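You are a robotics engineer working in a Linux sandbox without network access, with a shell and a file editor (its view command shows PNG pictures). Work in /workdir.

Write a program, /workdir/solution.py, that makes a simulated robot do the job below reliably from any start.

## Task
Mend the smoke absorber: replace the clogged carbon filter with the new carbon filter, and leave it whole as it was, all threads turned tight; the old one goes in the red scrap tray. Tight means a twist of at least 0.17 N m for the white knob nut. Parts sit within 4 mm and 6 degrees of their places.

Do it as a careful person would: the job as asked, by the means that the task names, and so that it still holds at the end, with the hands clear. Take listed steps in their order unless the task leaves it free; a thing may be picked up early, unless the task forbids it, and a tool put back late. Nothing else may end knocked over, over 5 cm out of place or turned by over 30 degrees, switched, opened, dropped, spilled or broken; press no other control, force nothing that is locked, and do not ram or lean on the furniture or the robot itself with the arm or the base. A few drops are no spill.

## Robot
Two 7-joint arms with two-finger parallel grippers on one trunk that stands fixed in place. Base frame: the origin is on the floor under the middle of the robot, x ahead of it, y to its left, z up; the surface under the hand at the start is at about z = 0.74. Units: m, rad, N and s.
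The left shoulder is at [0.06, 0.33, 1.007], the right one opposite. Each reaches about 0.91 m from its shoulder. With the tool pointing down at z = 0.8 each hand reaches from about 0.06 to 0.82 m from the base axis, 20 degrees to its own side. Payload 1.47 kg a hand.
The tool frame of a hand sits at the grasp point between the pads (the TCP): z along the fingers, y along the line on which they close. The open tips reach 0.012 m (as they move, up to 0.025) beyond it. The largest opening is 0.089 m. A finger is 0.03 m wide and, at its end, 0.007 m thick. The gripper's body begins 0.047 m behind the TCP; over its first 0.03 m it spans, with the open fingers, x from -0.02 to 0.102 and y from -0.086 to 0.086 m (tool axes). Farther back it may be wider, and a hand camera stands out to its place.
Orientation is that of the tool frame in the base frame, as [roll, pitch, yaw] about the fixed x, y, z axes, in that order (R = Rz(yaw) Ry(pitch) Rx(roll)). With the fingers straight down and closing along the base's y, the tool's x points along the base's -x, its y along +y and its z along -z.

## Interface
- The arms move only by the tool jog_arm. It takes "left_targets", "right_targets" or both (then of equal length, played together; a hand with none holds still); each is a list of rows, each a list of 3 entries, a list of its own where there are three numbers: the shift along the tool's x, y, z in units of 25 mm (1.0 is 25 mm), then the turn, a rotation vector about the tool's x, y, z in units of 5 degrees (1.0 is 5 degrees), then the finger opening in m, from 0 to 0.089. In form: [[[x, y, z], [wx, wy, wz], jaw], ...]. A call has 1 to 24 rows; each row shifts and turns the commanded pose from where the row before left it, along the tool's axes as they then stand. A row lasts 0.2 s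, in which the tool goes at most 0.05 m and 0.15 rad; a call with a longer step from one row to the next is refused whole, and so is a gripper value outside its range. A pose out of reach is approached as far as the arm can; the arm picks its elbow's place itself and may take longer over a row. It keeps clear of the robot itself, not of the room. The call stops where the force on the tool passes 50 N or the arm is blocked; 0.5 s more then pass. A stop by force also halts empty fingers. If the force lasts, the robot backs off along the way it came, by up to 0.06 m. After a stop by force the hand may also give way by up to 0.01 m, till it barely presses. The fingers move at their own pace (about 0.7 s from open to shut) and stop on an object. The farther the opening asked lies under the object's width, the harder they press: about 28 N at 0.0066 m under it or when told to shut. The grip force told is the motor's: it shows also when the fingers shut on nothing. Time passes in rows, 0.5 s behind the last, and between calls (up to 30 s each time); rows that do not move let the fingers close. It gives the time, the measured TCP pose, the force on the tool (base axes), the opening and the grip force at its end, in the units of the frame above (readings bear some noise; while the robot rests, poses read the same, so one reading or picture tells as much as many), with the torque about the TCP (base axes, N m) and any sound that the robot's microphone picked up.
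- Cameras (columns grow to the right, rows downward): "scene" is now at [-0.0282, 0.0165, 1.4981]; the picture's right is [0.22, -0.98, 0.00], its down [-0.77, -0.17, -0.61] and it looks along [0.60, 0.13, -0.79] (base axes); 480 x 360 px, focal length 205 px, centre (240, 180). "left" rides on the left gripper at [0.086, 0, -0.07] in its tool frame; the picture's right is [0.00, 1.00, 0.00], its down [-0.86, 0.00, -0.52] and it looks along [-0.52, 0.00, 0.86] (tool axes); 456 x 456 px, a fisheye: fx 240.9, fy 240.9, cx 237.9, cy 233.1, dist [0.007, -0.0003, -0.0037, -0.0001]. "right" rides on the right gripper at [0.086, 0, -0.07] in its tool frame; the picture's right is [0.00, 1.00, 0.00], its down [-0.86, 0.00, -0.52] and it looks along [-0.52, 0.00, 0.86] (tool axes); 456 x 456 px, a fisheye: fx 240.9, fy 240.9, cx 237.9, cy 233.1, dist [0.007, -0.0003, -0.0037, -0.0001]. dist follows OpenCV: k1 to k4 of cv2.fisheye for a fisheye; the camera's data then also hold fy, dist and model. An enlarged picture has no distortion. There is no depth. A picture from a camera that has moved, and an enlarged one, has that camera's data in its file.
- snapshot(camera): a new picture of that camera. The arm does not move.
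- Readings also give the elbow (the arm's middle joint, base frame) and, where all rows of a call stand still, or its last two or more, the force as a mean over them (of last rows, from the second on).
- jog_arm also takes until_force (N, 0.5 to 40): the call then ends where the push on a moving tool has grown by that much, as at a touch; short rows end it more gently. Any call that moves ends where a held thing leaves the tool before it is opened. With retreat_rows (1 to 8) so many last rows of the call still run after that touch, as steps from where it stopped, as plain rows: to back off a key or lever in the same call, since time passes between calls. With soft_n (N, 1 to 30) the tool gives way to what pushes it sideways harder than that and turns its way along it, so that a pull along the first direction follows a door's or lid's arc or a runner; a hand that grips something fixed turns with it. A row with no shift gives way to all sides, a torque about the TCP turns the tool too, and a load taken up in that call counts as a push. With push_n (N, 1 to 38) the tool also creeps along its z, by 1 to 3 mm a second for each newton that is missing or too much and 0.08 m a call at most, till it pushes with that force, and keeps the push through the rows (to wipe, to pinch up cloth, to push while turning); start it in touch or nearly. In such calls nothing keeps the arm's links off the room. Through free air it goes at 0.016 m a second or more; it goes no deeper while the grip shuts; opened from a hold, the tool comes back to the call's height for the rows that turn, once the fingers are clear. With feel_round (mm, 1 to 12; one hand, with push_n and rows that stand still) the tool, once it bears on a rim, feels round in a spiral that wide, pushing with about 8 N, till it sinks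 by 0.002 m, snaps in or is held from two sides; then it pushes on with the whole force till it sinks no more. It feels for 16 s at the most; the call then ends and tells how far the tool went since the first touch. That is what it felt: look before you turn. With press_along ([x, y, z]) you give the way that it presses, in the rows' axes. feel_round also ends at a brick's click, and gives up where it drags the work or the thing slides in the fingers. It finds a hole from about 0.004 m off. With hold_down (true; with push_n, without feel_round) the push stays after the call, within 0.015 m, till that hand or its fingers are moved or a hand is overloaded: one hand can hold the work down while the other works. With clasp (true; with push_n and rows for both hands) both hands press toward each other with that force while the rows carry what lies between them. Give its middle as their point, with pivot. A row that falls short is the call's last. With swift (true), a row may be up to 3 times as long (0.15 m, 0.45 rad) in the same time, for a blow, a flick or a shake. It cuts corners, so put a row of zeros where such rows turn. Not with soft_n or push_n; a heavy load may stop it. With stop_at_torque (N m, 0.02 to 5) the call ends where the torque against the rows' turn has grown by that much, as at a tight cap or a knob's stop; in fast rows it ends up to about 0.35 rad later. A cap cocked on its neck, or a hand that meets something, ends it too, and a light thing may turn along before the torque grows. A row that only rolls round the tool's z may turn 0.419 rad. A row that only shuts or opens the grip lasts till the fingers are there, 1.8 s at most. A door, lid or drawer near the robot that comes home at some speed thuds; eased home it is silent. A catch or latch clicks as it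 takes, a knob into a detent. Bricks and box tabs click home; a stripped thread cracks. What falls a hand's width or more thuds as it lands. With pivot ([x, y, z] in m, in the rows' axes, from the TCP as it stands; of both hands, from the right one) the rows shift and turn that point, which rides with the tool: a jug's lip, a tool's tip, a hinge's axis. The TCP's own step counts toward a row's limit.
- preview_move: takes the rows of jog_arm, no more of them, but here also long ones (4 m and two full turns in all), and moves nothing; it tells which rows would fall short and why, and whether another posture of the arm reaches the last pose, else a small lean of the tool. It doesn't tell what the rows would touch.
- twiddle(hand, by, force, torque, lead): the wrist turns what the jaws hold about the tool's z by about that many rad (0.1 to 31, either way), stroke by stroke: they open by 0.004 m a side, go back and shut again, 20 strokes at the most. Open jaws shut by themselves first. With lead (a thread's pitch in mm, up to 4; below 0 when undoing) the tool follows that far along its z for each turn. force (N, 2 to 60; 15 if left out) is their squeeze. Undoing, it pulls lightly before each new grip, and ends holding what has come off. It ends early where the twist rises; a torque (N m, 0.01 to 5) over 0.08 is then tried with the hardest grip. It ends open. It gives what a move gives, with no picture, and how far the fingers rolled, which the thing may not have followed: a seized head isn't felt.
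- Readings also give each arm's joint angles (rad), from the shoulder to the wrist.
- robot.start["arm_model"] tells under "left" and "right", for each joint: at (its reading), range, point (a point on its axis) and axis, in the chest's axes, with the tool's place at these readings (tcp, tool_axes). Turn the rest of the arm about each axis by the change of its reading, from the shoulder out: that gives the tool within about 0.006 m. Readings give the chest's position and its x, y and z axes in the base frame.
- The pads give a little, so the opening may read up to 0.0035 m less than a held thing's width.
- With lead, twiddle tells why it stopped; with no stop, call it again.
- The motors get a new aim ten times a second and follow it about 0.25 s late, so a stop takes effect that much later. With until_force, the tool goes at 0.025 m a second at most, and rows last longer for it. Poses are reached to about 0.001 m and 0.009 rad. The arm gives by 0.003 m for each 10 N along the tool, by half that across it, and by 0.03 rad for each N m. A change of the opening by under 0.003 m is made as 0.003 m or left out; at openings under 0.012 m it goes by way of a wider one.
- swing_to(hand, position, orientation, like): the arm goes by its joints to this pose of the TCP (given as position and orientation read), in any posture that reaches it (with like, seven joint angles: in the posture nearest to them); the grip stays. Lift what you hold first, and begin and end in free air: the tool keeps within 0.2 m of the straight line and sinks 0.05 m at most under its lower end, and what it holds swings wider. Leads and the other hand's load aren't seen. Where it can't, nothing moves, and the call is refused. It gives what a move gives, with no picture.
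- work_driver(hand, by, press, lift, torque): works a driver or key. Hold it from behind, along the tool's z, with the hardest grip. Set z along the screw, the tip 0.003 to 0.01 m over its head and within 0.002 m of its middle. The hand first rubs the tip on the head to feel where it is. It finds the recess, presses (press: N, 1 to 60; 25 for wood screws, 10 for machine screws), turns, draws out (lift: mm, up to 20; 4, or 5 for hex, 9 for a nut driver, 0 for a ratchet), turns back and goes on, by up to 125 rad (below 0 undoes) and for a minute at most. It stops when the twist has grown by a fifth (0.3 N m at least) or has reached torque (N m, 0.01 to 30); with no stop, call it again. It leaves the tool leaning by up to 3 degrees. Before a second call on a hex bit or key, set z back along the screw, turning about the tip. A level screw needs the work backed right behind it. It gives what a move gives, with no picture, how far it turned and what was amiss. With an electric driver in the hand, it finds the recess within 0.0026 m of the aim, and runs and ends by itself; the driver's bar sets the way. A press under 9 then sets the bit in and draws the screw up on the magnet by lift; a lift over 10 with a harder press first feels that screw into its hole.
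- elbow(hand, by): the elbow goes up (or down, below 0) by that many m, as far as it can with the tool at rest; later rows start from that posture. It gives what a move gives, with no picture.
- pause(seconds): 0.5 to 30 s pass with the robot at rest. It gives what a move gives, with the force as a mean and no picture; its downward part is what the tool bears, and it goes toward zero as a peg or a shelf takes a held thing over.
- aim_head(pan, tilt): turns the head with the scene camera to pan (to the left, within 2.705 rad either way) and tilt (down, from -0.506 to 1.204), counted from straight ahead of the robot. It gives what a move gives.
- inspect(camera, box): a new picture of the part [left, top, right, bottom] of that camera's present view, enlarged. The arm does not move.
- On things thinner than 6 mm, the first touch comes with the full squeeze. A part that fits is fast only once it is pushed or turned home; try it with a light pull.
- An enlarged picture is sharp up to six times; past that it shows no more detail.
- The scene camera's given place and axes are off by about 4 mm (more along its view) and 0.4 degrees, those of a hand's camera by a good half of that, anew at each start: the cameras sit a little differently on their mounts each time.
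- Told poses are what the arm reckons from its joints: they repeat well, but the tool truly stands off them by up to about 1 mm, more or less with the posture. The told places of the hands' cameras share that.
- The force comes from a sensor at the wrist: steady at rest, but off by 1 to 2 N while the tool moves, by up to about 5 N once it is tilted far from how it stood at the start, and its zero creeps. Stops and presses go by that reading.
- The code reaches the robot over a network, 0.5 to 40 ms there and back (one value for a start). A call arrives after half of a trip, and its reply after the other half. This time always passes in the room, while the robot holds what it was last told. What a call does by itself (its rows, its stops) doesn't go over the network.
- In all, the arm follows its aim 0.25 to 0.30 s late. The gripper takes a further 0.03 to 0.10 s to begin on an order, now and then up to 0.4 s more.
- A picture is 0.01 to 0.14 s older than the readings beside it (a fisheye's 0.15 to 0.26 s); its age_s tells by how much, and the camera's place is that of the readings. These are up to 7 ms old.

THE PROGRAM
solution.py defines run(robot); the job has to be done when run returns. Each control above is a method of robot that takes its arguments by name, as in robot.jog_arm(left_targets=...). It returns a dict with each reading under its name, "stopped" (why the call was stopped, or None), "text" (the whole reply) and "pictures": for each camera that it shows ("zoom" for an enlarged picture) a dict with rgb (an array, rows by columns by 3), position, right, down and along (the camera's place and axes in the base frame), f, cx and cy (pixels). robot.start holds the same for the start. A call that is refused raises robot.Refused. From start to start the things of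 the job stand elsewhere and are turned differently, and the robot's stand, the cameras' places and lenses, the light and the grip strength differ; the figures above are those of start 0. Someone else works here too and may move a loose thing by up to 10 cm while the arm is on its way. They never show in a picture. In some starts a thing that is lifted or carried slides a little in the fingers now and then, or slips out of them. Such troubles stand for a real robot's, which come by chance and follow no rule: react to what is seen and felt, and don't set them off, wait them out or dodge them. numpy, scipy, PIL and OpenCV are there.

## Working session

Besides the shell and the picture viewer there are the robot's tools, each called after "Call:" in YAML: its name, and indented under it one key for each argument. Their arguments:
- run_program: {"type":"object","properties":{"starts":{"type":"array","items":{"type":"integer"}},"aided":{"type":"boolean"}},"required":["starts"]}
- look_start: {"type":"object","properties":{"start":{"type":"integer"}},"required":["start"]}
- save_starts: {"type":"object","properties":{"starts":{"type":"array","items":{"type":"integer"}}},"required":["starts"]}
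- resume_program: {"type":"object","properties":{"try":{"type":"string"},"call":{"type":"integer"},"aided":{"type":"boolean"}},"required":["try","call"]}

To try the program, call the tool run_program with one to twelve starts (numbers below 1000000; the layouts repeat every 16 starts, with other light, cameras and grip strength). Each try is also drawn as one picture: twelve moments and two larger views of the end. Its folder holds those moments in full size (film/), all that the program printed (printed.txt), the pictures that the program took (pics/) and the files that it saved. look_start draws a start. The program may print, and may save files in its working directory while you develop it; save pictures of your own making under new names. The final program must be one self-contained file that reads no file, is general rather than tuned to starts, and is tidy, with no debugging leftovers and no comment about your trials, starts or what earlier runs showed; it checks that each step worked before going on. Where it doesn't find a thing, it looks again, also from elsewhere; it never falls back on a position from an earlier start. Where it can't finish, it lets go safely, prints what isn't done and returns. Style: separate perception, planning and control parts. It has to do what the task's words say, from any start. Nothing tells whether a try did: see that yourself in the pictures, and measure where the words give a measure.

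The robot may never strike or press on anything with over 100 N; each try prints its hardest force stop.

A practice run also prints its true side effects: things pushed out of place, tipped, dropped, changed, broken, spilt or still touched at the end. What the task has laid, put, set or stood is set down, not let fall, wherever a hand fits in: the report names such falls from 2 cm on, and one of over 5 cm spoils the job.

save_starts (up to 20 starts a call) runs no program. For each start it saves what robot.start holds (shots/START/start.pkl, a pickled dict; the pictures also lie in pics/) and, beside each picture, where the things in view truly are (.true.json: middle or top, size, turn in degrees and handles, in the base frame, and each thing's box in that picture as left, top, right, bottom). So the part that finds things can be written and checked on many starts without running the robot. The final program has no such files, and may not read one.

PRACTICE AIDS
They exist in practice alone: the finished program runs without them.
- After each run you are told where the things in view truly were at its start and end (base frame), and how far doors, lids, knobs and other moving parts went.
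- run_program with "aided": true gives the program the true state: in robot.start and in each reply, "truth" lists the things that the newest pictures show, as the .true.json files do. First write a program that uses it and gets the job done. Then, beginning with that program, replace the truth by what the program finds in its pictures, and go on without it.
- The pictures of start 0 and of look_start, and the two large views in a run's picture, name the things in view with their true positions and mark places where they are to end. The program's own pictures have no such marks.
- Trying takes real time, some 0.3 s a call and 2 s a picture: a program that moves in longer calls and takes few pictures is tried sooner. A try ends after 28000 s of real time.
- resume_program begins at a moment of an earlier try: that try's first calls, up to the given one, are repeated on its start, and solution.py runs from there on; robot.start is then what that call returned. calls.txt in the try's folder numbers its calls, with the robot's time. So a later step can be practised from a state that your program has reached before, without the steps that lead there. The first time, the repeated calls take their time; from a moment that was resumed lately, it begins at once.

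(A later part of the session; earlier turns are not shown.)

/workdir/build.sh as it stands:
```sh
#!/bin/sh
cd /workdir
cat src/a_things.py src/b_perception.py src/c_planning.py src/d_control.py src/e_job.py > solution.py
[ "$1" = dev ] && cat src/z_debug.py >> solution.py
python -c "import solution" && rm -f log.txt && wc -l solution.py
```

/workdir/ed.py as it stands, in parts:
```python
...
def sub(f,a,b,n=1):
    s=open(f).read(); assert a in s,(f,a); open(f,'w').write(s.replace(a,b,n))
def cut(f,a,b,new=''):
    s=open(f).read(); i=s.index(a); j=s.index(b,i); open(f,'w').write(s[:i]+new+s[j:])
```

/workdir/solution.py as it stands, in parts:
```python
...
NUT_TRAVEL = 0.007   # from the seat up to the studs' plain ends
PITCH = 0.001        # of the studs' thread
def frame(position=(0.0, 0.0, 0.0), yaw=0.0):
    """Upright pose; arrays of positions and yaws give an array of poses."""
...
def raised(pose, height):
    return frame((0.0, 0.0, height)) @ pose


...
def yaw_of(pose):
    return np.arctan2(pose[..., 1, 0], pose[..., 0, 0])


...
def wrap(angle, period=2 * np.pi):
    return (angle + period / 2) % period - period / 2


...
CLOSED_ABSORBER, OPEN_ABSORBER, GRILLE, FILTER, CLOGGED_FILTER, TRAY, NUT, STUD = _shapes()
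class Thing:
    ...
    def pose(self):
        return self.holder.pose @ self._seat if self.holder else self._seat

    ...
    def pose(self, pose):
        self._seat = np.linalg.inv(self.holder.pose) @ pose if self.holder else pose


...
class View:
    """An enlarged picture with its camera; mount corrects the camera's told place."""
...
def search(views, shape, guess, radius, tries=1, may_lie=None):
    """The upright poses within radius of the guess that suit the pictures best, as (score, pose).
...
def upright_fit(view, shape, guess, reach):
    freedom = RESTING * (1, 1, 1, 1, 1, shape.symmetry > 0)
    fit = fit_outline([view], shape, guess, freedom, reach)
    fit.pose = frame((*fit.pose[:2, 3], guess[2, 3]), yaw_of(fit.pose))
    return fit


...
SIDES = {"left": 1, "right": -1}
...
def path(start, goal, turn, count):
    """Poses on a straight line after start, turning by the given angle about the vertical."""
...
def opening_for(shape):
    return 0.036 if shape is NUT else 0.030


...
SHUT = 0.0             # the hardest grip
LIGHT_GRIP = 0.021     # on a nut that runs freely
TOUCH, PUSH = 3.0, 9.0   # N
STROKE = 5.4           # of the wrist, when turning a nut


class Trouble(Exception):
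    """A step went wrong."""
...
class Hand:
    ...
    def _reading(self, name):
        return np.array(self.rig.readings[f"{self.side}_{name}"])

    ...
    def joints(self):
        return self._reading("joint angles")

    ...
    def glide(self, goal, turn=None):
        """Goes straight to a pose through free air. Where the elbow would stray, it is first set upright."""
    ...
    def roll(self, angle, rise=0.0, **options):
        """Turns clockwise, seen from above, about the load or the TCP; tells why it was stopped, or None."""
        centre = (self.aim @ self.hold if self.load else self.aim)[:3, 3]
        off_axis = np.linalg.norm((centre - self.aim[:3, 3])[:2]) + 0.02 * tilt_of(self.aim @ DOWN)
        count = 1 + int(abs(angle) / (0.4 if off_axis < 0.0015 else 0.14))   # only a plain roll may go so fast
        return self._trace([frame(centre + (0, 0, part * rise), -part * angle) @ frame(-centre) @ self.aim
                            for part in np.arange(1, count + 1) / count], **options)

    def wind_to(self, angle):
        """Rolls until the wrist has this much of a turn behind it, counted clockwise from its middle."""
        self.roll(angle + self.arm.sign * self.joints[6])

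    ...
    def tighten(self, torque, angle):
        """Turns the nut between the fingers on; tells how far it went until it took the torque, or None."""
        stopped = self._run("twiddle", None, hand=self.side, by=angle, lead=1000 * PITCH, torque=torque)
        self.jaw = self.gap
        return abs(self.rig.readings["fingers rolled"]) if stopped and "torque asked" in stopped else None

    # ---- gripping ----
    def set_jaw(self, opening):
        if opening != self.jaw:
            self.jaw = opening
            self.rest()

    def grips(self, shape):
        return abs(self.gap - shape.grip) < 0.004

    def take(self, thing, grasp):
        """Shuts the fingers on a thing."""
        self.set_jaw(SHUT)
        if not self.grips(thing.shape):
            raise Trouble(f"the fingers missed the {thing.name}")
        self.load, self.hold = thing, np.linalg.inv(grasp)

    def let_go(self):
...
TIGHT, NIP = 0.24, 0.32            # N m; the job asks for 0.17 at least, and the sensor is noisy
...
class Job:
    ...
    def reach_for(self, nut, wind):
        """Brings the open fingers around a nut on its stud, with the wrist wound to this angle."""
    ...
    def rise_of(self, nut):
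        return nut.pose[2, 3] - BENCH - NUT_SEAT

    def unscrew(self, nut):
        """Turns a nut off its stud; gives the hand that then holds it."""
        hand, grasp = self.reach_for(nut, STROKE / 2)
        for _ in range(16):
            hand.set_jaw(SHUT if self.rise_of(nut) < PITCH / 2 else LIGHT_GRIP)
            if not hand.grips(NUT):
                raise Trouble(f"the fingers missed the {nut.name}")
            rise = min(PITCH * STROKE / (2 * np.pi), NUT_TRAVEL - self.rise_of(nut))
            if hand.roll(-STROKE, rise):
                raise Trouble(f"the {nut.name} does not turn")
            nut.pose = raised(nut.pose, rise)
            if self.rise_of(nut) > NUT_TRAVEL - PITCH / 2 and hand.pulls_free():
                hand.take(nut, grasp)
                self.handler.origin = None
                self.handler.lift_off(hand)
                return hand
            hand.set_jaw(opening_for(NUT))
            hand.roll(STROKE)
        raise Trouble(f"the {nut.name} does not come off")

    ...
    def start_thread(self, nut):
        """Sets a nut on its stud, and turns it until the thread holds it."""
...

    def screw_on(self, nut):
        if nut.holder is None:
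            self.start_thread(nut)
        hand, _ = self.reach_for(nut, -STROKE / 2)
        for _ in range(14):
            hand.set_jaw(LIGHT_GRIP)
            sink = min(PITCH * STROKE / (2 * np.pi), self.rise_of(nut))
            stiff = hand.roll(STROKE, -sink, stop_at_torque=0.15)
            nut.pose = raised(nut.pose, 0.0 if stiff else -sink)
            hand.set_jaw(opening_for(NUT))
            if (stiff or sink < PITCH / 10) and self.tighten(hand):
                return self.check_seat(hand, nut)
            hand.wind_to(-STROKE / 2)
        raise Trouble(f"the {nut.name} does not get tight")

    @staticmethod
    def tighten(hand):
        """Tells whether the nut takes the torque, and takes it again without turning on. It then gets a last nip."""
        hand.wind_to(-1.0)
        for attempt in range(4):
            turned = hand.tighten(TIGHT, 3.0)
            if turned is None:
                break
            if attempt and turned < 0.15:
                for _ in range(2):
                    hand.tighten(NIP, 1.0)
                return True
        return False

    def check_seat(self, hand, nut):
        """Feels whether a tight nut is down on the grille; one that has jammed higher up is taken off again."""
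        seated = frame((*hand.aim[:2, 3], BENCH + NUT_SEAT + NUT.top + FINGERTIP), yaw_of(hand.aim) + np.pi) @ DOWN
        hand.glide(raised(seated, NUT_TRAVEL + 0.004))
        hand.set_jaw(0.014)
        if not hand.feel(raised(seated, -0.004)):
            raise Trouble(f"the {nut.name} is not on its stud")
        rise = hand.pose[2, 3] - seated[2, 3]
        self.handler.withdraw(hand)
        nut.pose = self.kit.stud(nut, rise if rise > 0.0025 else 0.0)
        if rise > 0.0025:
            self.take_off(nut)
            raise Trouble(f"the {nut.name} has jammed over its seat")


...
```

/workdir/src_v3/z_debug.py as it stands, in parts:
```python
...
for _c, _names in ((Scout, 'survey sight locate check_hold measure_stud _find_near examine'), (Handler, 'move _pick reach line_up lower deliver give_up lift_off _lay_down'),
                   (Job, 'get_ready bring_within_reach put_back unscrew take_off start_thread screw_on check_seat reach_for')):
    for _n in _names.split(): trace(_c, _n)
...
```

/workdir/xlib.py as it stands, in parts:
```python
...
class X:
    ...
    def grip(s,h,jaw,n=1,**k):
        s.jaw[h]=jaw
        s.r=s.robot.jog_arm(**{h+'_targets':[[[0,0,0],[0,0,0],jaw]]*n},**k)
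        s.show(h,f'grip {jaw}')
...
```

View /workdir/m.png

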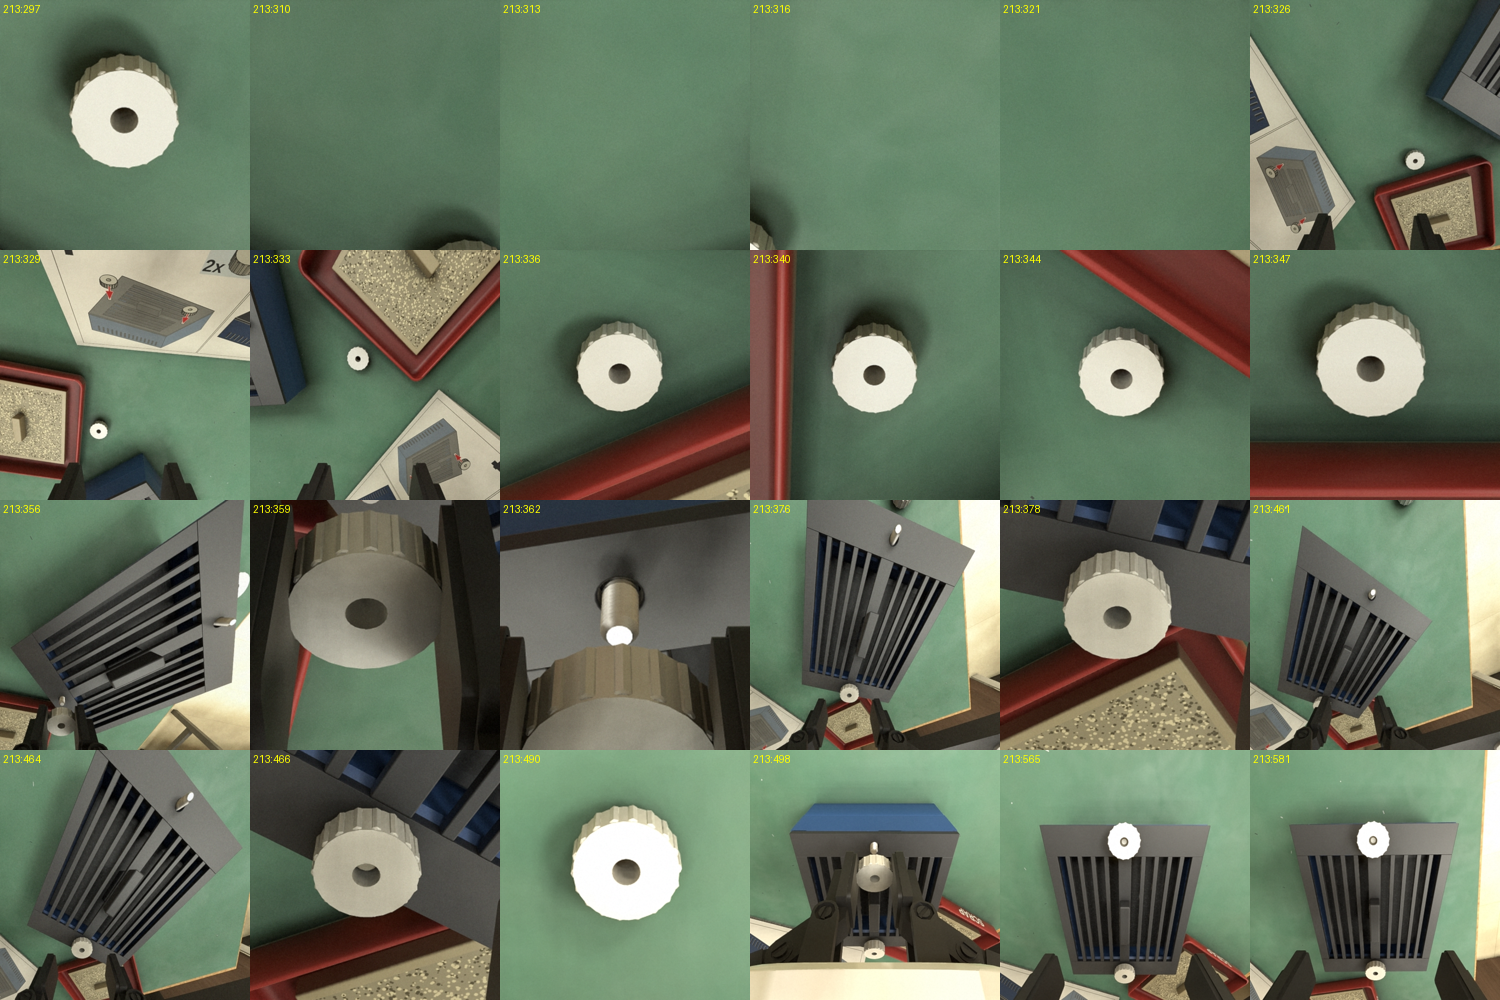

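```bash
cd /workdir && cat > t17.py <<'EOF'
import json,sys,numpy as np
from PIL import Image
import sol_final_031 as S
def view(run,n):
    j=json.load(open(f'runs/{run}/pics/{n:03d}_zoom.json')); j['rgb']=np.array(Image.open(f'runs/{run}/pics/{n:03d}_zoom.png').convert('RGB'))
    return S.View(j)
print(open('runs/040_start213/pics/376_zoom.json').read()[:400])
for n in (293,356,376,461,464,498,565):
    v=view('040_start213',n)
    sc,p=S.search([v],S.CLOSED_ABSORBER,S.frame((0.62,-0.03,0.74),0),0.1,1)[0]
    f=S.upright_fit(v,S.CLOSED_ABSORBER,p,0.004); p=f.pose
    print(n,round(sc,2),round(f.support,2),(p[:2,3]*1e3).round(),np.degrees(S.yaw_of(p)).round(),'studs',[((p@S.frame((x,0,0)))[:2,3]*1e3).round() for x in (-.075,.075)])
EOF
python t17.py
cat > src/x_st2.py <<'EOF'

class _Proxy:
    def __init__(self, robot):
        self._r = robot
        self.start = dict(robot.start)
        self.start.setdefault('arm_model', _MODEL)
        self.start['pictures'] = {s: robot.snapshot(camera=s)['pictures'][s] for s in SIDES}
    def __getattr__(self, name): return getattr(self._r, name)
def _run(robot):
    job = Job(_Proxy(robot))
    hand = min(job.hands.values(), key=lambda h: h.pose[2, 3])
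    def show(what):
        T = robot.snapshot(camera=hand.side)['truth'] + robot.snapshot(camera='scene')['truth']
        n = min([t for t in T if t['name'] == 'white knob nut'], key=lambda t: np.linalg.norm(np.array(t['centre']) - hand.pose[:3, 3]))
        a = [t for t in T if t['name'] == 'smoke absorber'][0]
        r = hand.rig.readings
        print(what, r['time_s'], 'tcp', hand.pose[:3, 3] * 1e3, 'q', hand.joints, 'nut', n['centre'], 'yaw', wrap(n['yaw'] - a['yaw'], 360), 'abs', a['centre'][:2], a['yaw'], 'F', hand._reading('force'), 'T', hand._reading('ft_torque')[2], 'gap', hand.gap, (r['stopped'] or '')[:120])
    hand.jaw = LIGHT_GRIP
    show('before')
    hand.roll(STROKE, -0.00084, stop_at_torque=0.15); show('rolled')
    print([l for l in hand.rig.readings['text'].split('\n') if not l.startswith(('chest', 'head', 'left_', 'right_', 'time'))])
    hand.set_jaw(opening_for(NUT)); show('open')
    hand.wind_to(-1.0); show('wound')
    hand.tighten(TIGHT, 3.0); show('twiddled')
EOF
./build.sh dev && cat src/x_model.py src/x_st2.py >> solution.py && python -c "import solution" && rm -f log.txt
```

```text
{"position": [0.6609, -0.0375, 0.9537], "right": [-0.5236, -0.852, 0.0], "down": [-0.7278, 0.4472, 0.52], "along": [-0.443, 0.2722, -0.8542], "f": 196.7, "cx": 183.3, "cy": 342.9, "age_s": 0.198}
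293 0.76 0.99 [642. -47.] -47.0 studs [array([591.,   7.]), array([ 694., -102.])]
356 0.7 0.87 [641. -45.] -46.0 studs [array([589.,  10.]), array([692., -99.])]
376 0.74 0.91 [641. -45.] -46.0 studs [array([589.,   9.]), array([ 693., -100.])]
461 0.7 0.83 [630.   0.] -58.0 studs [array([591.,  64.]), array([670., -64.])]
464 0.72 0.9 [630.  -0.] -58.0 studs [array([591.,  64.]), array([670., -64.])]
498 0.63 0.54 [628.  -1.] -58.0 studs [array([589.,  62.]), array([668., -65.])]
565 0.67 0.82 [628.  -5.] -59.0 studs [array([590.,  60.]), array([667., -69.])]
2143 solution.py
```

Call:
resume_program:
  try: "040_start213"
  call: 363
  aided: true

```text
start 213: the program ran to its end; ended at 621 s after 16 calls; force stops 0; side effects: none; picture: runs/041_start213/film.png
truly, at the start (base frame, m): smoke absorber middle [0.681, -0.047, 0.783], turned -16.0 degrees; new carbon filter middle [0.45, -0.099, 0.754], turned 69.0 degrees; absorber grille middle [0.681, -0.047, 0.822], turned -16.0 degrees; white knob nut middle [0.608, -0.026, 0.822], turned -16.0 degrees; white knob nut middle [0.753, -0.067, 0.822], turned -16.0 degrees; clogged carbon filter middle [0.681, -0.047, 0.792], turned -16.0 degrees; red scrap tray top [0.45, 0.085, 0.744], turned 0.0 degrees; scrap tray middle [0.45, 0.085, 0.754], turned 0.0 degrees
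truly, at the end (base frame, m): smoke absorber middle [0.641, -0.043, 0.783], turned -49.0 degrees; new carbon filter middle [0.642, -0.042, 0.792], turned 131.0 degrees; absorber grille middle [0.641, -0.043, 0.822], turned -49.0 degrees; white knob nut middle [0.592, 0.014, 0.822], turned -94.0 degrees; clogged carbon filter middle [0.45, 0.086, 0.758], turned -90.0 degrees; red scrap tray top [0.45, 0.085, 0.744], turned 0.0 degrees; scrap tray middle [0.45, 0.085, 0.754], turned 0.0 degrees; leaflet middle [0.717, 0.32, 0.873], turned 6.0 degrees
truly, parts that move: brown kit box inner wall turns from 90 (shut) to 0 (open) degrees: 0 at the start, 0 to 0 on the way, 0 at the end; brown kit box wall top turns from 90 (shut) to 0 (open) degrees: -0 at the start, -0 to -0 on the way, -0 at the end; brown kit box right front ear turns from 90 (shut) to 0 (open) degrees: -0 at the start, -0 to -0 on the way, -0 at the end
before 600.2 tcp [587.2   6.9 842.4] q [ 0.86  0.67 -0.4   1.52  0.29  1.01  2.27] nut [0.586, 0.007, 0.822] yaw -19.0 abs [0.639, -0.047] -46.0 F [-0.9 -0.6  0.4] T 0.08 gap 0.0248 
rolled 606.4 tcp [588.   11.6 841.1] q [ 0.15  0.69  0.51  1.53 -0.38  1.02 -2.2 ] nut [0.594, 0.012, 0.822] yaw -37.0 abs [0.643, -0.045] -50.0 F [-0.9  0.8  0.1] T -0.08 gap 0.0248 stopped in row 14 (left hand): the torque grew by the amount asked; the commanded pose is now the measured one
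["left joints allow a turn about the tool's z of: [1.047, -5.934]", 'stopped in row 14 (left hand): the torque grew by the amount asked; the commanded pose is now the measured one']
open 607.4 tcp [588.2  11.6 841.4] q [ 0.15  0.69  0.51  1.53 -0.38  1.02 -2.2 ] nut [0.594, 0.012, 0.822] yaw -37.0 abs [0.643, -0.045] -50.0 F [0. 0. 0.] T -0.01 gap 0.036 
wound 609.7 tcp [588.2  11.2 841.5] q [ 0.59  0.63 -0.06  1.53  0.05  0.99  0.75] nut [0.592, 0.014, 0.822] yaw -37.0 abs [0.641, -0.043] -49.0 F [ 0.2  0.  -0.5] T -0.01 gap 0.036 
twiddled 621.2 tcp [587.9  13.7 840.9] q [ 0.58  0.62 -0.05  1.54  0.04  0.98  0.72] nut [0.592, 0.014, 0.822] yaw -45.0 abs [0.641, -0.043] -49.0 F [0.1 0.  0.1] T 0.0 gap 0.0373 the twist at the wrist rose to the torque asked for
```

```bash
cd /workdir && python - <<'EOF'
import glob,re,collections
rows=[]
for f in sorted(glob.glob('runs/0[23]*/log.txt')):
    if f[5:8] not in ('020','025','026','029','030'): continue
    L=open(f).read().split('\n'); cur=None
    for l in L:
        if l.startswith('REACH_FOR'): cur=[]
        if cur is None: continue
        if "'stop_at_torque': 0.15" in l:
            T=float(re.search(r' T(-?[\d.]+)',l).group(1)); m=re.search(r'stopped in row (\d+)',l)
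            cur.append(f"{T:.2f}"+(f"@{m.group(1)}" if m else ''))
        if ' twidd ' in l:
            m=re.search(r'rolled: (-?[\d.]+)',l); cur.append('t'+(m.group(1)[:5] if m else '?')+('' if 'torque asked' in l else '!'))
        if l.startswith('CHECK_SEAT') and cur: rows.append((f[5:17],cur)); cur=None
print(len(rows))
for r in rows[-34:]: print(r[0],' '.join(r[1]))
print(collections.Counter((len([c for c in r[1] if c[0]!='t']),[c for c in r[1] if c[0]!='t'][-1].partition('@')[2]) for r in rows))
EOF
grep -h "twidd" runs/0{0,1}*/log.txt 2>/dev/null | grep -v "rolled: -\?0.0" | cut -c1-330 | shuf -n 12 --random-source=solution.py
```

```text
62
025_start61/ 0.02 0.01 0.00 0.01 0.00 0.08 -0.06@3 t0.017 t0.017 t0.017 t0.017
025_start61/ 0.00 0.03 0.03 0.00 -0.01 0.08 -0.03@3 t0.175 t0.017 t0.017 t0.017
025_start62/ 0.04 0.02 0.04 0.03 0.00 0.09 0.14 -0.04@4 t0.017 t0.017 t0.017 t0.995!
025_start62/ 0.03 0.04 0.05 0.00 0.04 0.12 -0.04@3 t0.157 t0.017 t0.017 t0.0
026_start40/ 0.03 -0.02 -0.01 -0.01 -0.02 0.03 -0.04@2 t0.017 t0.017 t0.017 t0.017
026_start40/ 0.00 -0.03 -0.01 -0.02 -0.02 0.02 -0.02@3 t0.175 t0.017 t0.017 t0.017
026_start45/ 0.01 -0.03 -0.04 0.00 0.00 0.05 -0.07@12 t0.017 t0.017 t0.017 t0.017
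026_start45/ 0.02 -0.02 0.00 -0.03 0.02 0.07 -0.08@14 t0.017 t0.017 t0.017 t0.017
029_start105 0.00 0.02 0.02 -0.01 0.01 0.08 0.06@3 t0.017 t0.017 t0.017 t0.489
029_start105 0.00 -0.01 0.02 0.02 -0.02 0.07 -0.04@9 t0.017 t0.017 t0.017 t0.017
030_start110 0.03 0.02 0.02 -0.03 0.01 0.03 0.00@3 t0.017 t0.017 t0.017 t0.017
030_start110 0.02 0.00 -0.01 0.00 -0.02 0.08 -0.02@2 t0.017 t0.017 t0.017 t0.017
030_start112 0.02 0.01 0.02 -0.02 0.03 -0.02 -0.18@3 t0.017 t0.017 t0.0 t0.017
030_start112 0.02 0.01 0.00 -0.03 -0.01 0.05 -0.12@3 t0.017 t0.017 t0.0 t0.0
030_start113 0.02 0.02 0.02 0.01 0.03 -0.03 -0.06@5 t0.017 t0.017 t0.017 t0.017
030_start113 -0.01 0.02 0.02 -0.02 0.02 0.05 -0.10@3 t0.017 t0.017 t0.017 t0.017
030_start114 -0.04 -0.02 0.00 -0.03 -0.01 0.04 -0.08@14 t0.017 t0.0 t0.017 t0.017
030_start114 0.01 0.01 0.01 0.02 -0.02 0.08 -0.09@3 t0.017 t0.017 t0.017 t0.017
030_start115 0.01 0.01 -0.01 0.03 -0.02 0.12 -0.05@7 t0.175 t0.017 t0.017 t0.0
030_start115 -0.01 -0.01 0.03 -0.02 0.03 -0.04 -0.04@3 t0.017 t0.017 t0.017 t0.0
030_start117 0.01 0.01 0.01 -0.01 0.01 -0.01 -0.03@3 t0.017 t0.017 t0.017 t0.017
030_start117 -0.03 -0.04 -0.01 -0.03 0.00 0.05 -0.06@6 t0.017 t0.0 t0.017 t0.017
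030_start120 0.03 0.03 0.02 0.01 -0.01 0.09 -0.03@3 t0.017 t0.017 t0.017 t0.017
030_start120 -0.01 0.00 -0.02 -0.04 0.01 0.06 -0.08@2 t0.175 t0.017 t0.017 t0.017
030_start121 -0.01 -0.01 -0.01 -0.01 -0.02 0.07 -0.05@3 t0.017 t0.0 t0.017 t0.0
030_start121 -0.03 0.01 0.01 0.01 0.01 0.02 -0.06@14 t0.017 t0.017 t0.017 t0.0
030_start122 -0.02 0.01 -0.01 0.03 0.00 0.08 -0.04@11 t0.035 t0.0 t0.017 t0.017
030_start122 0.00 -0.04 0.01 -0.03 -0.03 0.04 -0.08@3 t0.017 t0.017 t0.017 t0.017
030_start125 -0.01 -0.03 0.02 -0.03 0.02 0.08 -0.03@3 t0.471 t0.017 t0.017 t0.017
030_start125 -0.02 0.02 -0.02 -0.03 -0.03 0.01 -0.09@7 t0.175 t0.017 t0.017 t0.017
030_start126 0.00 -0.02 0.00 -0.01 0.04 0.05 0.00@2 t0.175 t0.0 t0.017 t0.017
030_start126 -0.03 -0.02 0.02 -0.02 -0.03 0.06 -0.03@3 t0.017 t0.017 t0.017 t0.017
030_start127 0.01 -0.01 0.00 0.00 -0.01 0.11 -0.04@3 t0.017 t0.017 t0.017 t0.017
030_start127 -0.01 0.02 -0.02 0.04 -0.01 0.06 -0.03@3 t0.017 t0.017 t0.017 t0.017
Counter({(7, '3'): 33, (7, '2'): 12, (7, '14'): 3, (7, '5'): 2, (7, '12'): 2, (7, '9'): 2, (7, '7'): 2, (7, '8'): 1, (8, '3'): 1, (7, '4'): 1, (8, '4'): 1, (7, '6'): 1, (7, '11'): 1})
  339 593.2 twidd l n0 p[621.9  27.7 841.7] q3/7 [-0.04  0.64] w0.293 F[-0.3 -0.4 -0.4] T0.01 gap37.6  the twist at the wrist rose to the torque asked for ['fingers rolled: 0.175', 'strokes: 2', 'stopped: the twist at the wrist rose to the torque asked for']
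  360 609.9 twidd l n0 p[630.3  12.5 842.3] q3/7 [-0.09  0.99] w0.278 F[ 0.7 -0.3  0.4] T0.02 gap37.2  the twist at the wrist rose to the torque asked for ['fingers rolled: 0.454', 'strokes: 2', 'stopped: the twist at the wrist rose to the torque asked for']
  398 676.4 twidd l n0 p[696.2 119.2 842.1] q3/7 [-0.08  0.69] w0.324 F[-0.6 -0.2 -0.9] T0.01 gap36.0  the twist at the wrist rose to the torque asked for ['fingers rolled: 0.192', 'strokes: 2', 'stopped: the twist at the wrist rose to the torque asked for']
  517 890.4 twidd l n0 p[695.8 134.  842.1] q3/7 [-0.07  0.7 ] w0.331 F[-0.1 -0.6 -0.3] T0.0 gap36.0  the twist at the wrist rose to the torque asked for ['fingers rolled: 0.175', 'strokes: 2', 'stopped: the twist at the wrist rose to the torque asked for']
  405 714.7 twidd r n0 p[ 700.3 -120.2  841.4] q3/7 [ 0.11 -0.5 ] w0.282 F[ 0.3 -1.  -0.5] T0.01 gap37.2  the twist at the wrist rose to the torque asked for ['fingers rolled: 0.279', 'strokes: 2', 'stopped: the twist at the wrist rose to the torque asked for']
  424 749.8 twidd r n0 p[ 702.5 -106.3  842.6] q3/7 [ 0.14 -0.65] w0.278 F[ 0.  -0.3 -0.4] T0.02 gap37.5  the twist at the wrist rose to the torque asked for ['fingers rolled: 0.175', 'strokes: 2', 'stopped: the twist at the wrist rose to the torque asked for']
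  310 520.7 twidd l n0 p[563.   24.7 842.8] q3/7 [-0.05  0.64] w0.298 F[-0.3  0.1  0.6] T0.0 gap37.4  the twist at the wrist rose to the torque asked for ['fingers rolled: 0.192', 'strokes: 2', 'stopped: the twist at the wrist rose to the torque asked for']
  399 701.4 twidd l n0 p[714.  143.  842.5] q3/7 [-0.07  0.72] w0.333 F[0.1 0.2 0.7] T0.0 gap36.5  the twist at the wrist rose to the torque asked for ['fingers rolled: 0.175', 'strokes: 2', 'stopped: the twist at the wrist rose to the torque asked for']
  434 780.3 twidd l n0 p[712.3 145.3 841.3] q3/7 [-0.08  0.73] w0.333 F[ 0.   0.  -0.4] T0.02 gap37.3  the twist at the wrist rose to the torque asked for ['fingers rolled: 0.209', 'strokes: 2', 'stopped: the twist at the wrist rose to the torque asked for']
  391 703.6 twidd r n0 p[ 690.5 -116.7  842.6] q3/7 [ 0.12 -0.61] w0.283 F[ 0.  -0.2 -0.5] T-0.01 gap37.3  the twist at the wrist rose to the torque asked for ['fingers rolled: 0.175', 'strokes: 2', 'stopped: the twist at the wrist rose to the torque asked for']
  318 533.3 twidd l n0 p[593.9   1.4 841.4] q3/7 [-0.09  0.79] w0.278 F[-0.4 -0.2 -0.3] T-0.01 gap37.1  the twist at the wrist rose to the torque asked for ['fingers rolled: 0.175', 'strokes: 2', 'stopped: the twist at the wrist rose to the torque asked for']
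  331 554.2 twidd l n0 p[592.8  35.2 841.3] q3/7 [-0.04  0.58] w0.299 F[-1.1  0.4  0.2] T0.01 gap37.1  the twist at the wrist rose to the torque asked for ['fingers rolled: 0.279', 'strokes: 2', 'stopped: the twist at the wrist rose to the torque asked for']
```

```bash
cd /workdir && python - <<'EOF'
s=open('src/x_st2.py').read()
s=s[:s.index("    hand.jaw = LIGHT_GRIP")]+'''    def said(): print('   ', [l for l in hand.rig.readings['text'].split('\\n') if not l.startswith(('chest', 'head', 'left', 'right', 'time'))])
    hand.jaw = LIGHT_GRIP
    for back, by in ((1, 12.0), (2, 15.0), (1, 3.0)):
        for _ in range(back):
            hand.set_jaw(opening_for(NUT)); hand.wind_to(STROKE / 2); hand.set_jaw(SHUT); hand.roll(-STROKE, 0.00086)
        hand.set_jaw(opening_for(NUT)); hand.wind_to(-1.0); show('backed off')
        for k in range(2):
            r = hand.tighten(TIGHT, by); show(f'twiddled {r}'); said()
    hand.glide(raised(hand.aim, 0.03)); hand.tighten(TIGHT, 3.0); show('empty'); said()
'''
s=s.replace("'q', hand.joints,","'q3/7', hand.joints[[2, 6]],").replace(", (r['stopped'] or '')[:120]","")
open('src/x_st3.py','w').write(s)
EOF
./build.sh dev && cat src/x_model.py src/x_st3.py >> solution.py && python -c "import solution" && rm -f log.txt
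```

```text
2143 solution.py
```

Call:
resume_program:
  try: "040_start213"
  call: 363
  aided: true

```text
start 213: the program ran to its end; ended at 767 s after 52 calls; force stops 0; side effects: none; picture: runs/042_start213/film.png
truly, at the start (base frame, m): smoke absorber middle [0.681, -0.047, 0.783], turned -16.0 degrees; new carbon filter middle [0.45, -0.099, 0.754], turned 69.0 degrees; absorber grille middle [0.681, -0.047, 0.822], turned -16.0 degrees; white knob nut middle [0.608, -0.026, 0.822], turned -16.0 degrees; white knob nut middle [0.753, -0.067, 0.822], turned -16.0 degrees; clogged carbon filter middle [0.681, -0.047, 0.792], turned -16.0 degrees; red scrap tray top [0.45, 0.085, 0.744], turned 0.0 degrees; scrap tray middle [0.45, 0.085, 0.754], turned 0.0 degrees
truly, at the end (base frame, m): smoke absorber middle [0.638, -0.046, 0.783], turned -46.0 degrees; new carbon filter middle [0.639, -0.045, 0.792], turned 134.0 degrees; absorber grille middle [0.637, -0.046, 0.822], turned -46.0 degrees; white knob nut middle [0.585, 0.008, 0.822], turned -83.0 degrees; white knob nut middle [0.734, -0.153, 0.747], turned 43.0 degrees; clogged carbon filter middle [0.45, 0.086, 0.758], turned -90.0 degrees; red scrap tray top [0.45, 0.085, 0.744], turned 0.0 degrees; scrap tray middle [0.45, 0.085, 0.754], turned 0.0 degrees; leaflet middle [0.717, 0.32, 0.873], turned 6.0 degrees
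backed off 611.3 tcp [587.6   7.2 843.7] q3/7 [-0.15  1.13] nut [0.586, 0.007, 0.823] yaw -70.0 abs [0.639, -0.047] -46.0 F [ 0.2 -0.1 -0.1] T 0.01 gap 0.0356
twiddled 5.393 637.8 tcp [586.6   7.9 842.9] q3/7 [ 0.2  -0.44] nut [0.586, 0.007, 0.822] yaw -32.0 abs [0.638, -0.047] -46.0 F [-0.3  0.2 -0.5] T 0.0 gap 0.0373
    ['fingers rolled: 5.393', 'strokes: 4', 'stopped: the twist at the wrist rose to the torque asked for']
twiddled 0.017 649.3 tcp [586.7   7.9 842.9] q3/7 [ 0.21 -0.46] nut [0.586, 0.007, 0.822] yaw -33.0 abs [0.638, -0.047] -46.0 F [-0.5  0.1 -0.4] T 0.0 gap 0.0373
    ['fingers rolled: 0.017', 'strokes: 2', 'stopped: the twist at the wrist rose to the torque asked for']
backed off 667.0 tcp [586.3   8.  844.4] q3/7 [-0.09  1.13] nut [0.586, 0.008, 0.824] yaw -141.0 abs [0.638, -0.046] -46.0 F [-0.5  0.   0.1] T 0.0 gap 0.0356
twiddled 10.699 713.2 tcp [586.    9.  843.3] q3/7 [ 0.18 -0.14] nut [0.586, 0.008, 0.822] yaw -43.0 abs [0.638, -0.046] -46.0 F [-0.1  0.1 -0.5] T 0.0 gap 0.0376
    ['fingers rolled: 10.699', 'strokes: 6', 'stopped: the twist at the wrist rose to the torque asked for']
twiddled 0.017 724.5 tcp [586.1   8.7 843.3] q3/7 [ 0.18 -0.17] nut [0.586, 0.008, 0.822] yaw -45.0 abs [0.638, -0.046] -46.0 F [ 0.1 -0.2 -0.3] T 0.0 gap 0.0376
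    ['fingers rolled: 0.017', 'strokes: 2', 'stopped: the twist at the wrist rose to the torque asked for']
backed off 733.7 tcp [586.2   9.3 844.1] q3/7 [-0.06  1.11] nut [0.586, 0.008, 0.823] yaw -95.0 abs [0.638, -0.046] -46.0 F [ 0.1 -0.1 -0.1] T 0.01 gap 0.0356
twiddled None 741.8 tcp [586.3   8.7 843.6] q3/7 [ 0.5  -1.66] nut [0.586, 0.008, 0.823] yaw 94.0 abs [0.638, -0.046] -46.0 F [0.1 0.  0. ] T 0.0 gap 0.0376
    ['fingers rolled: 3.002', 'strokes: 2']
twiddled 2.234 763.6 tcp [585.7   8.8 842.9] q3/7 [ 0.36 -1.  ] nut [0.585, 0.008, 0.822] yaw -37.0 abs [0.638, -0.046] -46.0 F [ 0.1  0.2 -0.2] T 0.0 gap 0.0373
    ['fingers rolled: 2.234', 'strokes: 3', 'stopped: the twist at the wrist rose to the torque asked for']
empty 766.9 tcp [585.8   8.7 872.4] q3/7 [ 0.38 -1.02] nut [0.585, 0.008, 0.822] yaw -37.0 abs [0.638, -0.046] -46.0 F [ 0.1 -0.1 -0.1] T 0.0 gap 0.0
    ['fingers rolled: 0.0', 'strokes: 0', 'stopped: the jaws are shut, and hold nothing']
```

```bash
cd /workdir && rm -rf src_v4 && cp -r src src_v4 && cat ed.py | head -20 && python - <<'EOF'
import sys; sys.path.insert(0,'/workdir')
from ed import *
sub(D,'''STROKE = 5.4           # of the wrist, when turning a nut
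''','''STROKE = 5.4           # of the wrist, when turning a nut
LEAD = PITCH / (2 * np.pi)   # a nut's travel for each rad
''')
sub(D,'''        """Turns the nut between the fingers on; tells how far it went until it took the torque, or None."""
        stopped = self._run("twiddle", None, hand=self.side, by=angle, lead=1000 * PITCH, torque=torque)
        self.jaw = self.gap
        return abs(self.rig.readings["fingers rolled"]) if stopped and "torque asked" in stopped else None
''','''        """Turns the nut between the fingers on; tells how far they turned, and whether it then took the torque."""
        stopped = self._run("twiddle", None, hand=self.side, by=angle, lead=1000 * PITCH, torque=torque)
        self.jaw = self.gap
        return abs(self.rig.readings.get("fingers rolled", 0.0)), "torque asked" in (stopped or "")
''')
sub(D,'''    def take(self, thing, grasp):
        """Shuts the fingers on a thing."""
        self.set_jaw(SHUT)
        if not self.grips(thing.shape):
            raise Trouble(f"the fingers missed the {thing.name}")
        self.load, self.hold = thing, np.linalg.inv(grasp)
''','''    def grip(self, thing, opening=SHUT):
        """Shuts the fingers on a thing."""
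        self.set_jaw(opening)
        if not self.grips(thing.shape):
            raise Trouble(f"the fingers missed the {thing.name}")

    def take(self, thing, grasp):
        self.grip(thing)
        self.load, self.hold = thing, np.linalg.inv(grasp)
''')
sub(J,'''            hand.set_jaw(SHUT if self.rise_of(nut) < PITCH / 2 else LIGHT_GRIP)
            if not hand.grips(NUT):
                raise Trouble(f"the fingers missed the {nut.name}")
            rise = min(PITCH * STROKE / (2 * np.pi), NUT_TRAVEL - self.rise_of(nut))
''','''            hand.grip(nut, SHUT if self.rise_of(nut) < PITCH / 2 else LIGHT_GRIP)
            rise = min(LEAD * STROKE, NUT_TRAVEL - self.rise_of(nut))
''')
cut(J,'    def screw_on(self, nut):','    def check_seat','''    def screw_on(self, nut):
        if nut.holder is None:
            self.start_thread(nut)
        hand, _ = self.reach_for(nut, -STROKE / 2)
        self.run_down(hand, nut)
        self.tighten(hand, nut)
        self.check_seat(hand, nut)

    def run_down(self, hand, nut):
        """Spins a nut down in long strokes. They end short of the seat, where the light grip would slip."""
        while self.rise_of(nut) > 2 * PITCH:
            hand.wind_to(-STROKE / 2)
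            hand.grip(nut, LIGHT_GRIP)
            stiff = hand.roll(STROKE, -LEAD * STROKE, stop_at_torque=0.15)
            hand.set_jaw(opening_for(NUT))
            if stiff:
                break
            nut.pose = raised(nut.pose, -LEAD * STROKE)

    def tighten(self, hand, nut):
        """Turns a nut on until it takes the torque, and takes it again without turning on. It then gets a last nip."""
        hand.wind_to(-1.0)
        to_seat = min((self.rise_of(nut) + PITCH) / LEAD, 31.0)
        for attempt in range(4):
            turned, taken = hand.tighten(TIGHT, 3.0 if attempt else to_seat)
            nut.pose = raised(nut.pose, -min(LEAD * turned, self.rise_of(nut)))
            if not taken:
                break
            if attempt and turned < 0.15:
                for _ in range(2):
                    hand.tighten(NIP, 1.0)
                return
        raise Trouble(f"the {nut.name} does not get tight")

''')
sub(Z,"start_thread screw_on check_seat reach_for","start_thread screw_on run_down tighten check_seat reach_for")
EOF
./build.sh && awk 'length>120' solution.py | wc -l && diff sol_final_031.py solution.py | grep -c '^[<>]'; grep -n "tighten\|twiddle\|fingers rolled" dry*.py | head; ./build.sh dev
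```

```text
A,B,C,D,J,Z=['/workdir/src/%s.py'%n for n in 'a_things b_perception c_planning d_control e_job z_debug'.split()]
def sub(f,a,b,n=1):
    s=open(f).read(); assert a in s,(f,a); open(f,'w').write(s.replace(a,b,n))
def cut(f,a,b,new=''):
    s=open(f).read(); i=s.index(a); j=s.index(b,i); open(f,'w').write(s[:i]+new+s[j:])
2035 solution.py
0
55
dry.py:38:Hand._run=_run; Hand.grips=lambda s,sh:True; Hand.tighten=lambda s,t,a:0.0
2150 solution.py
```

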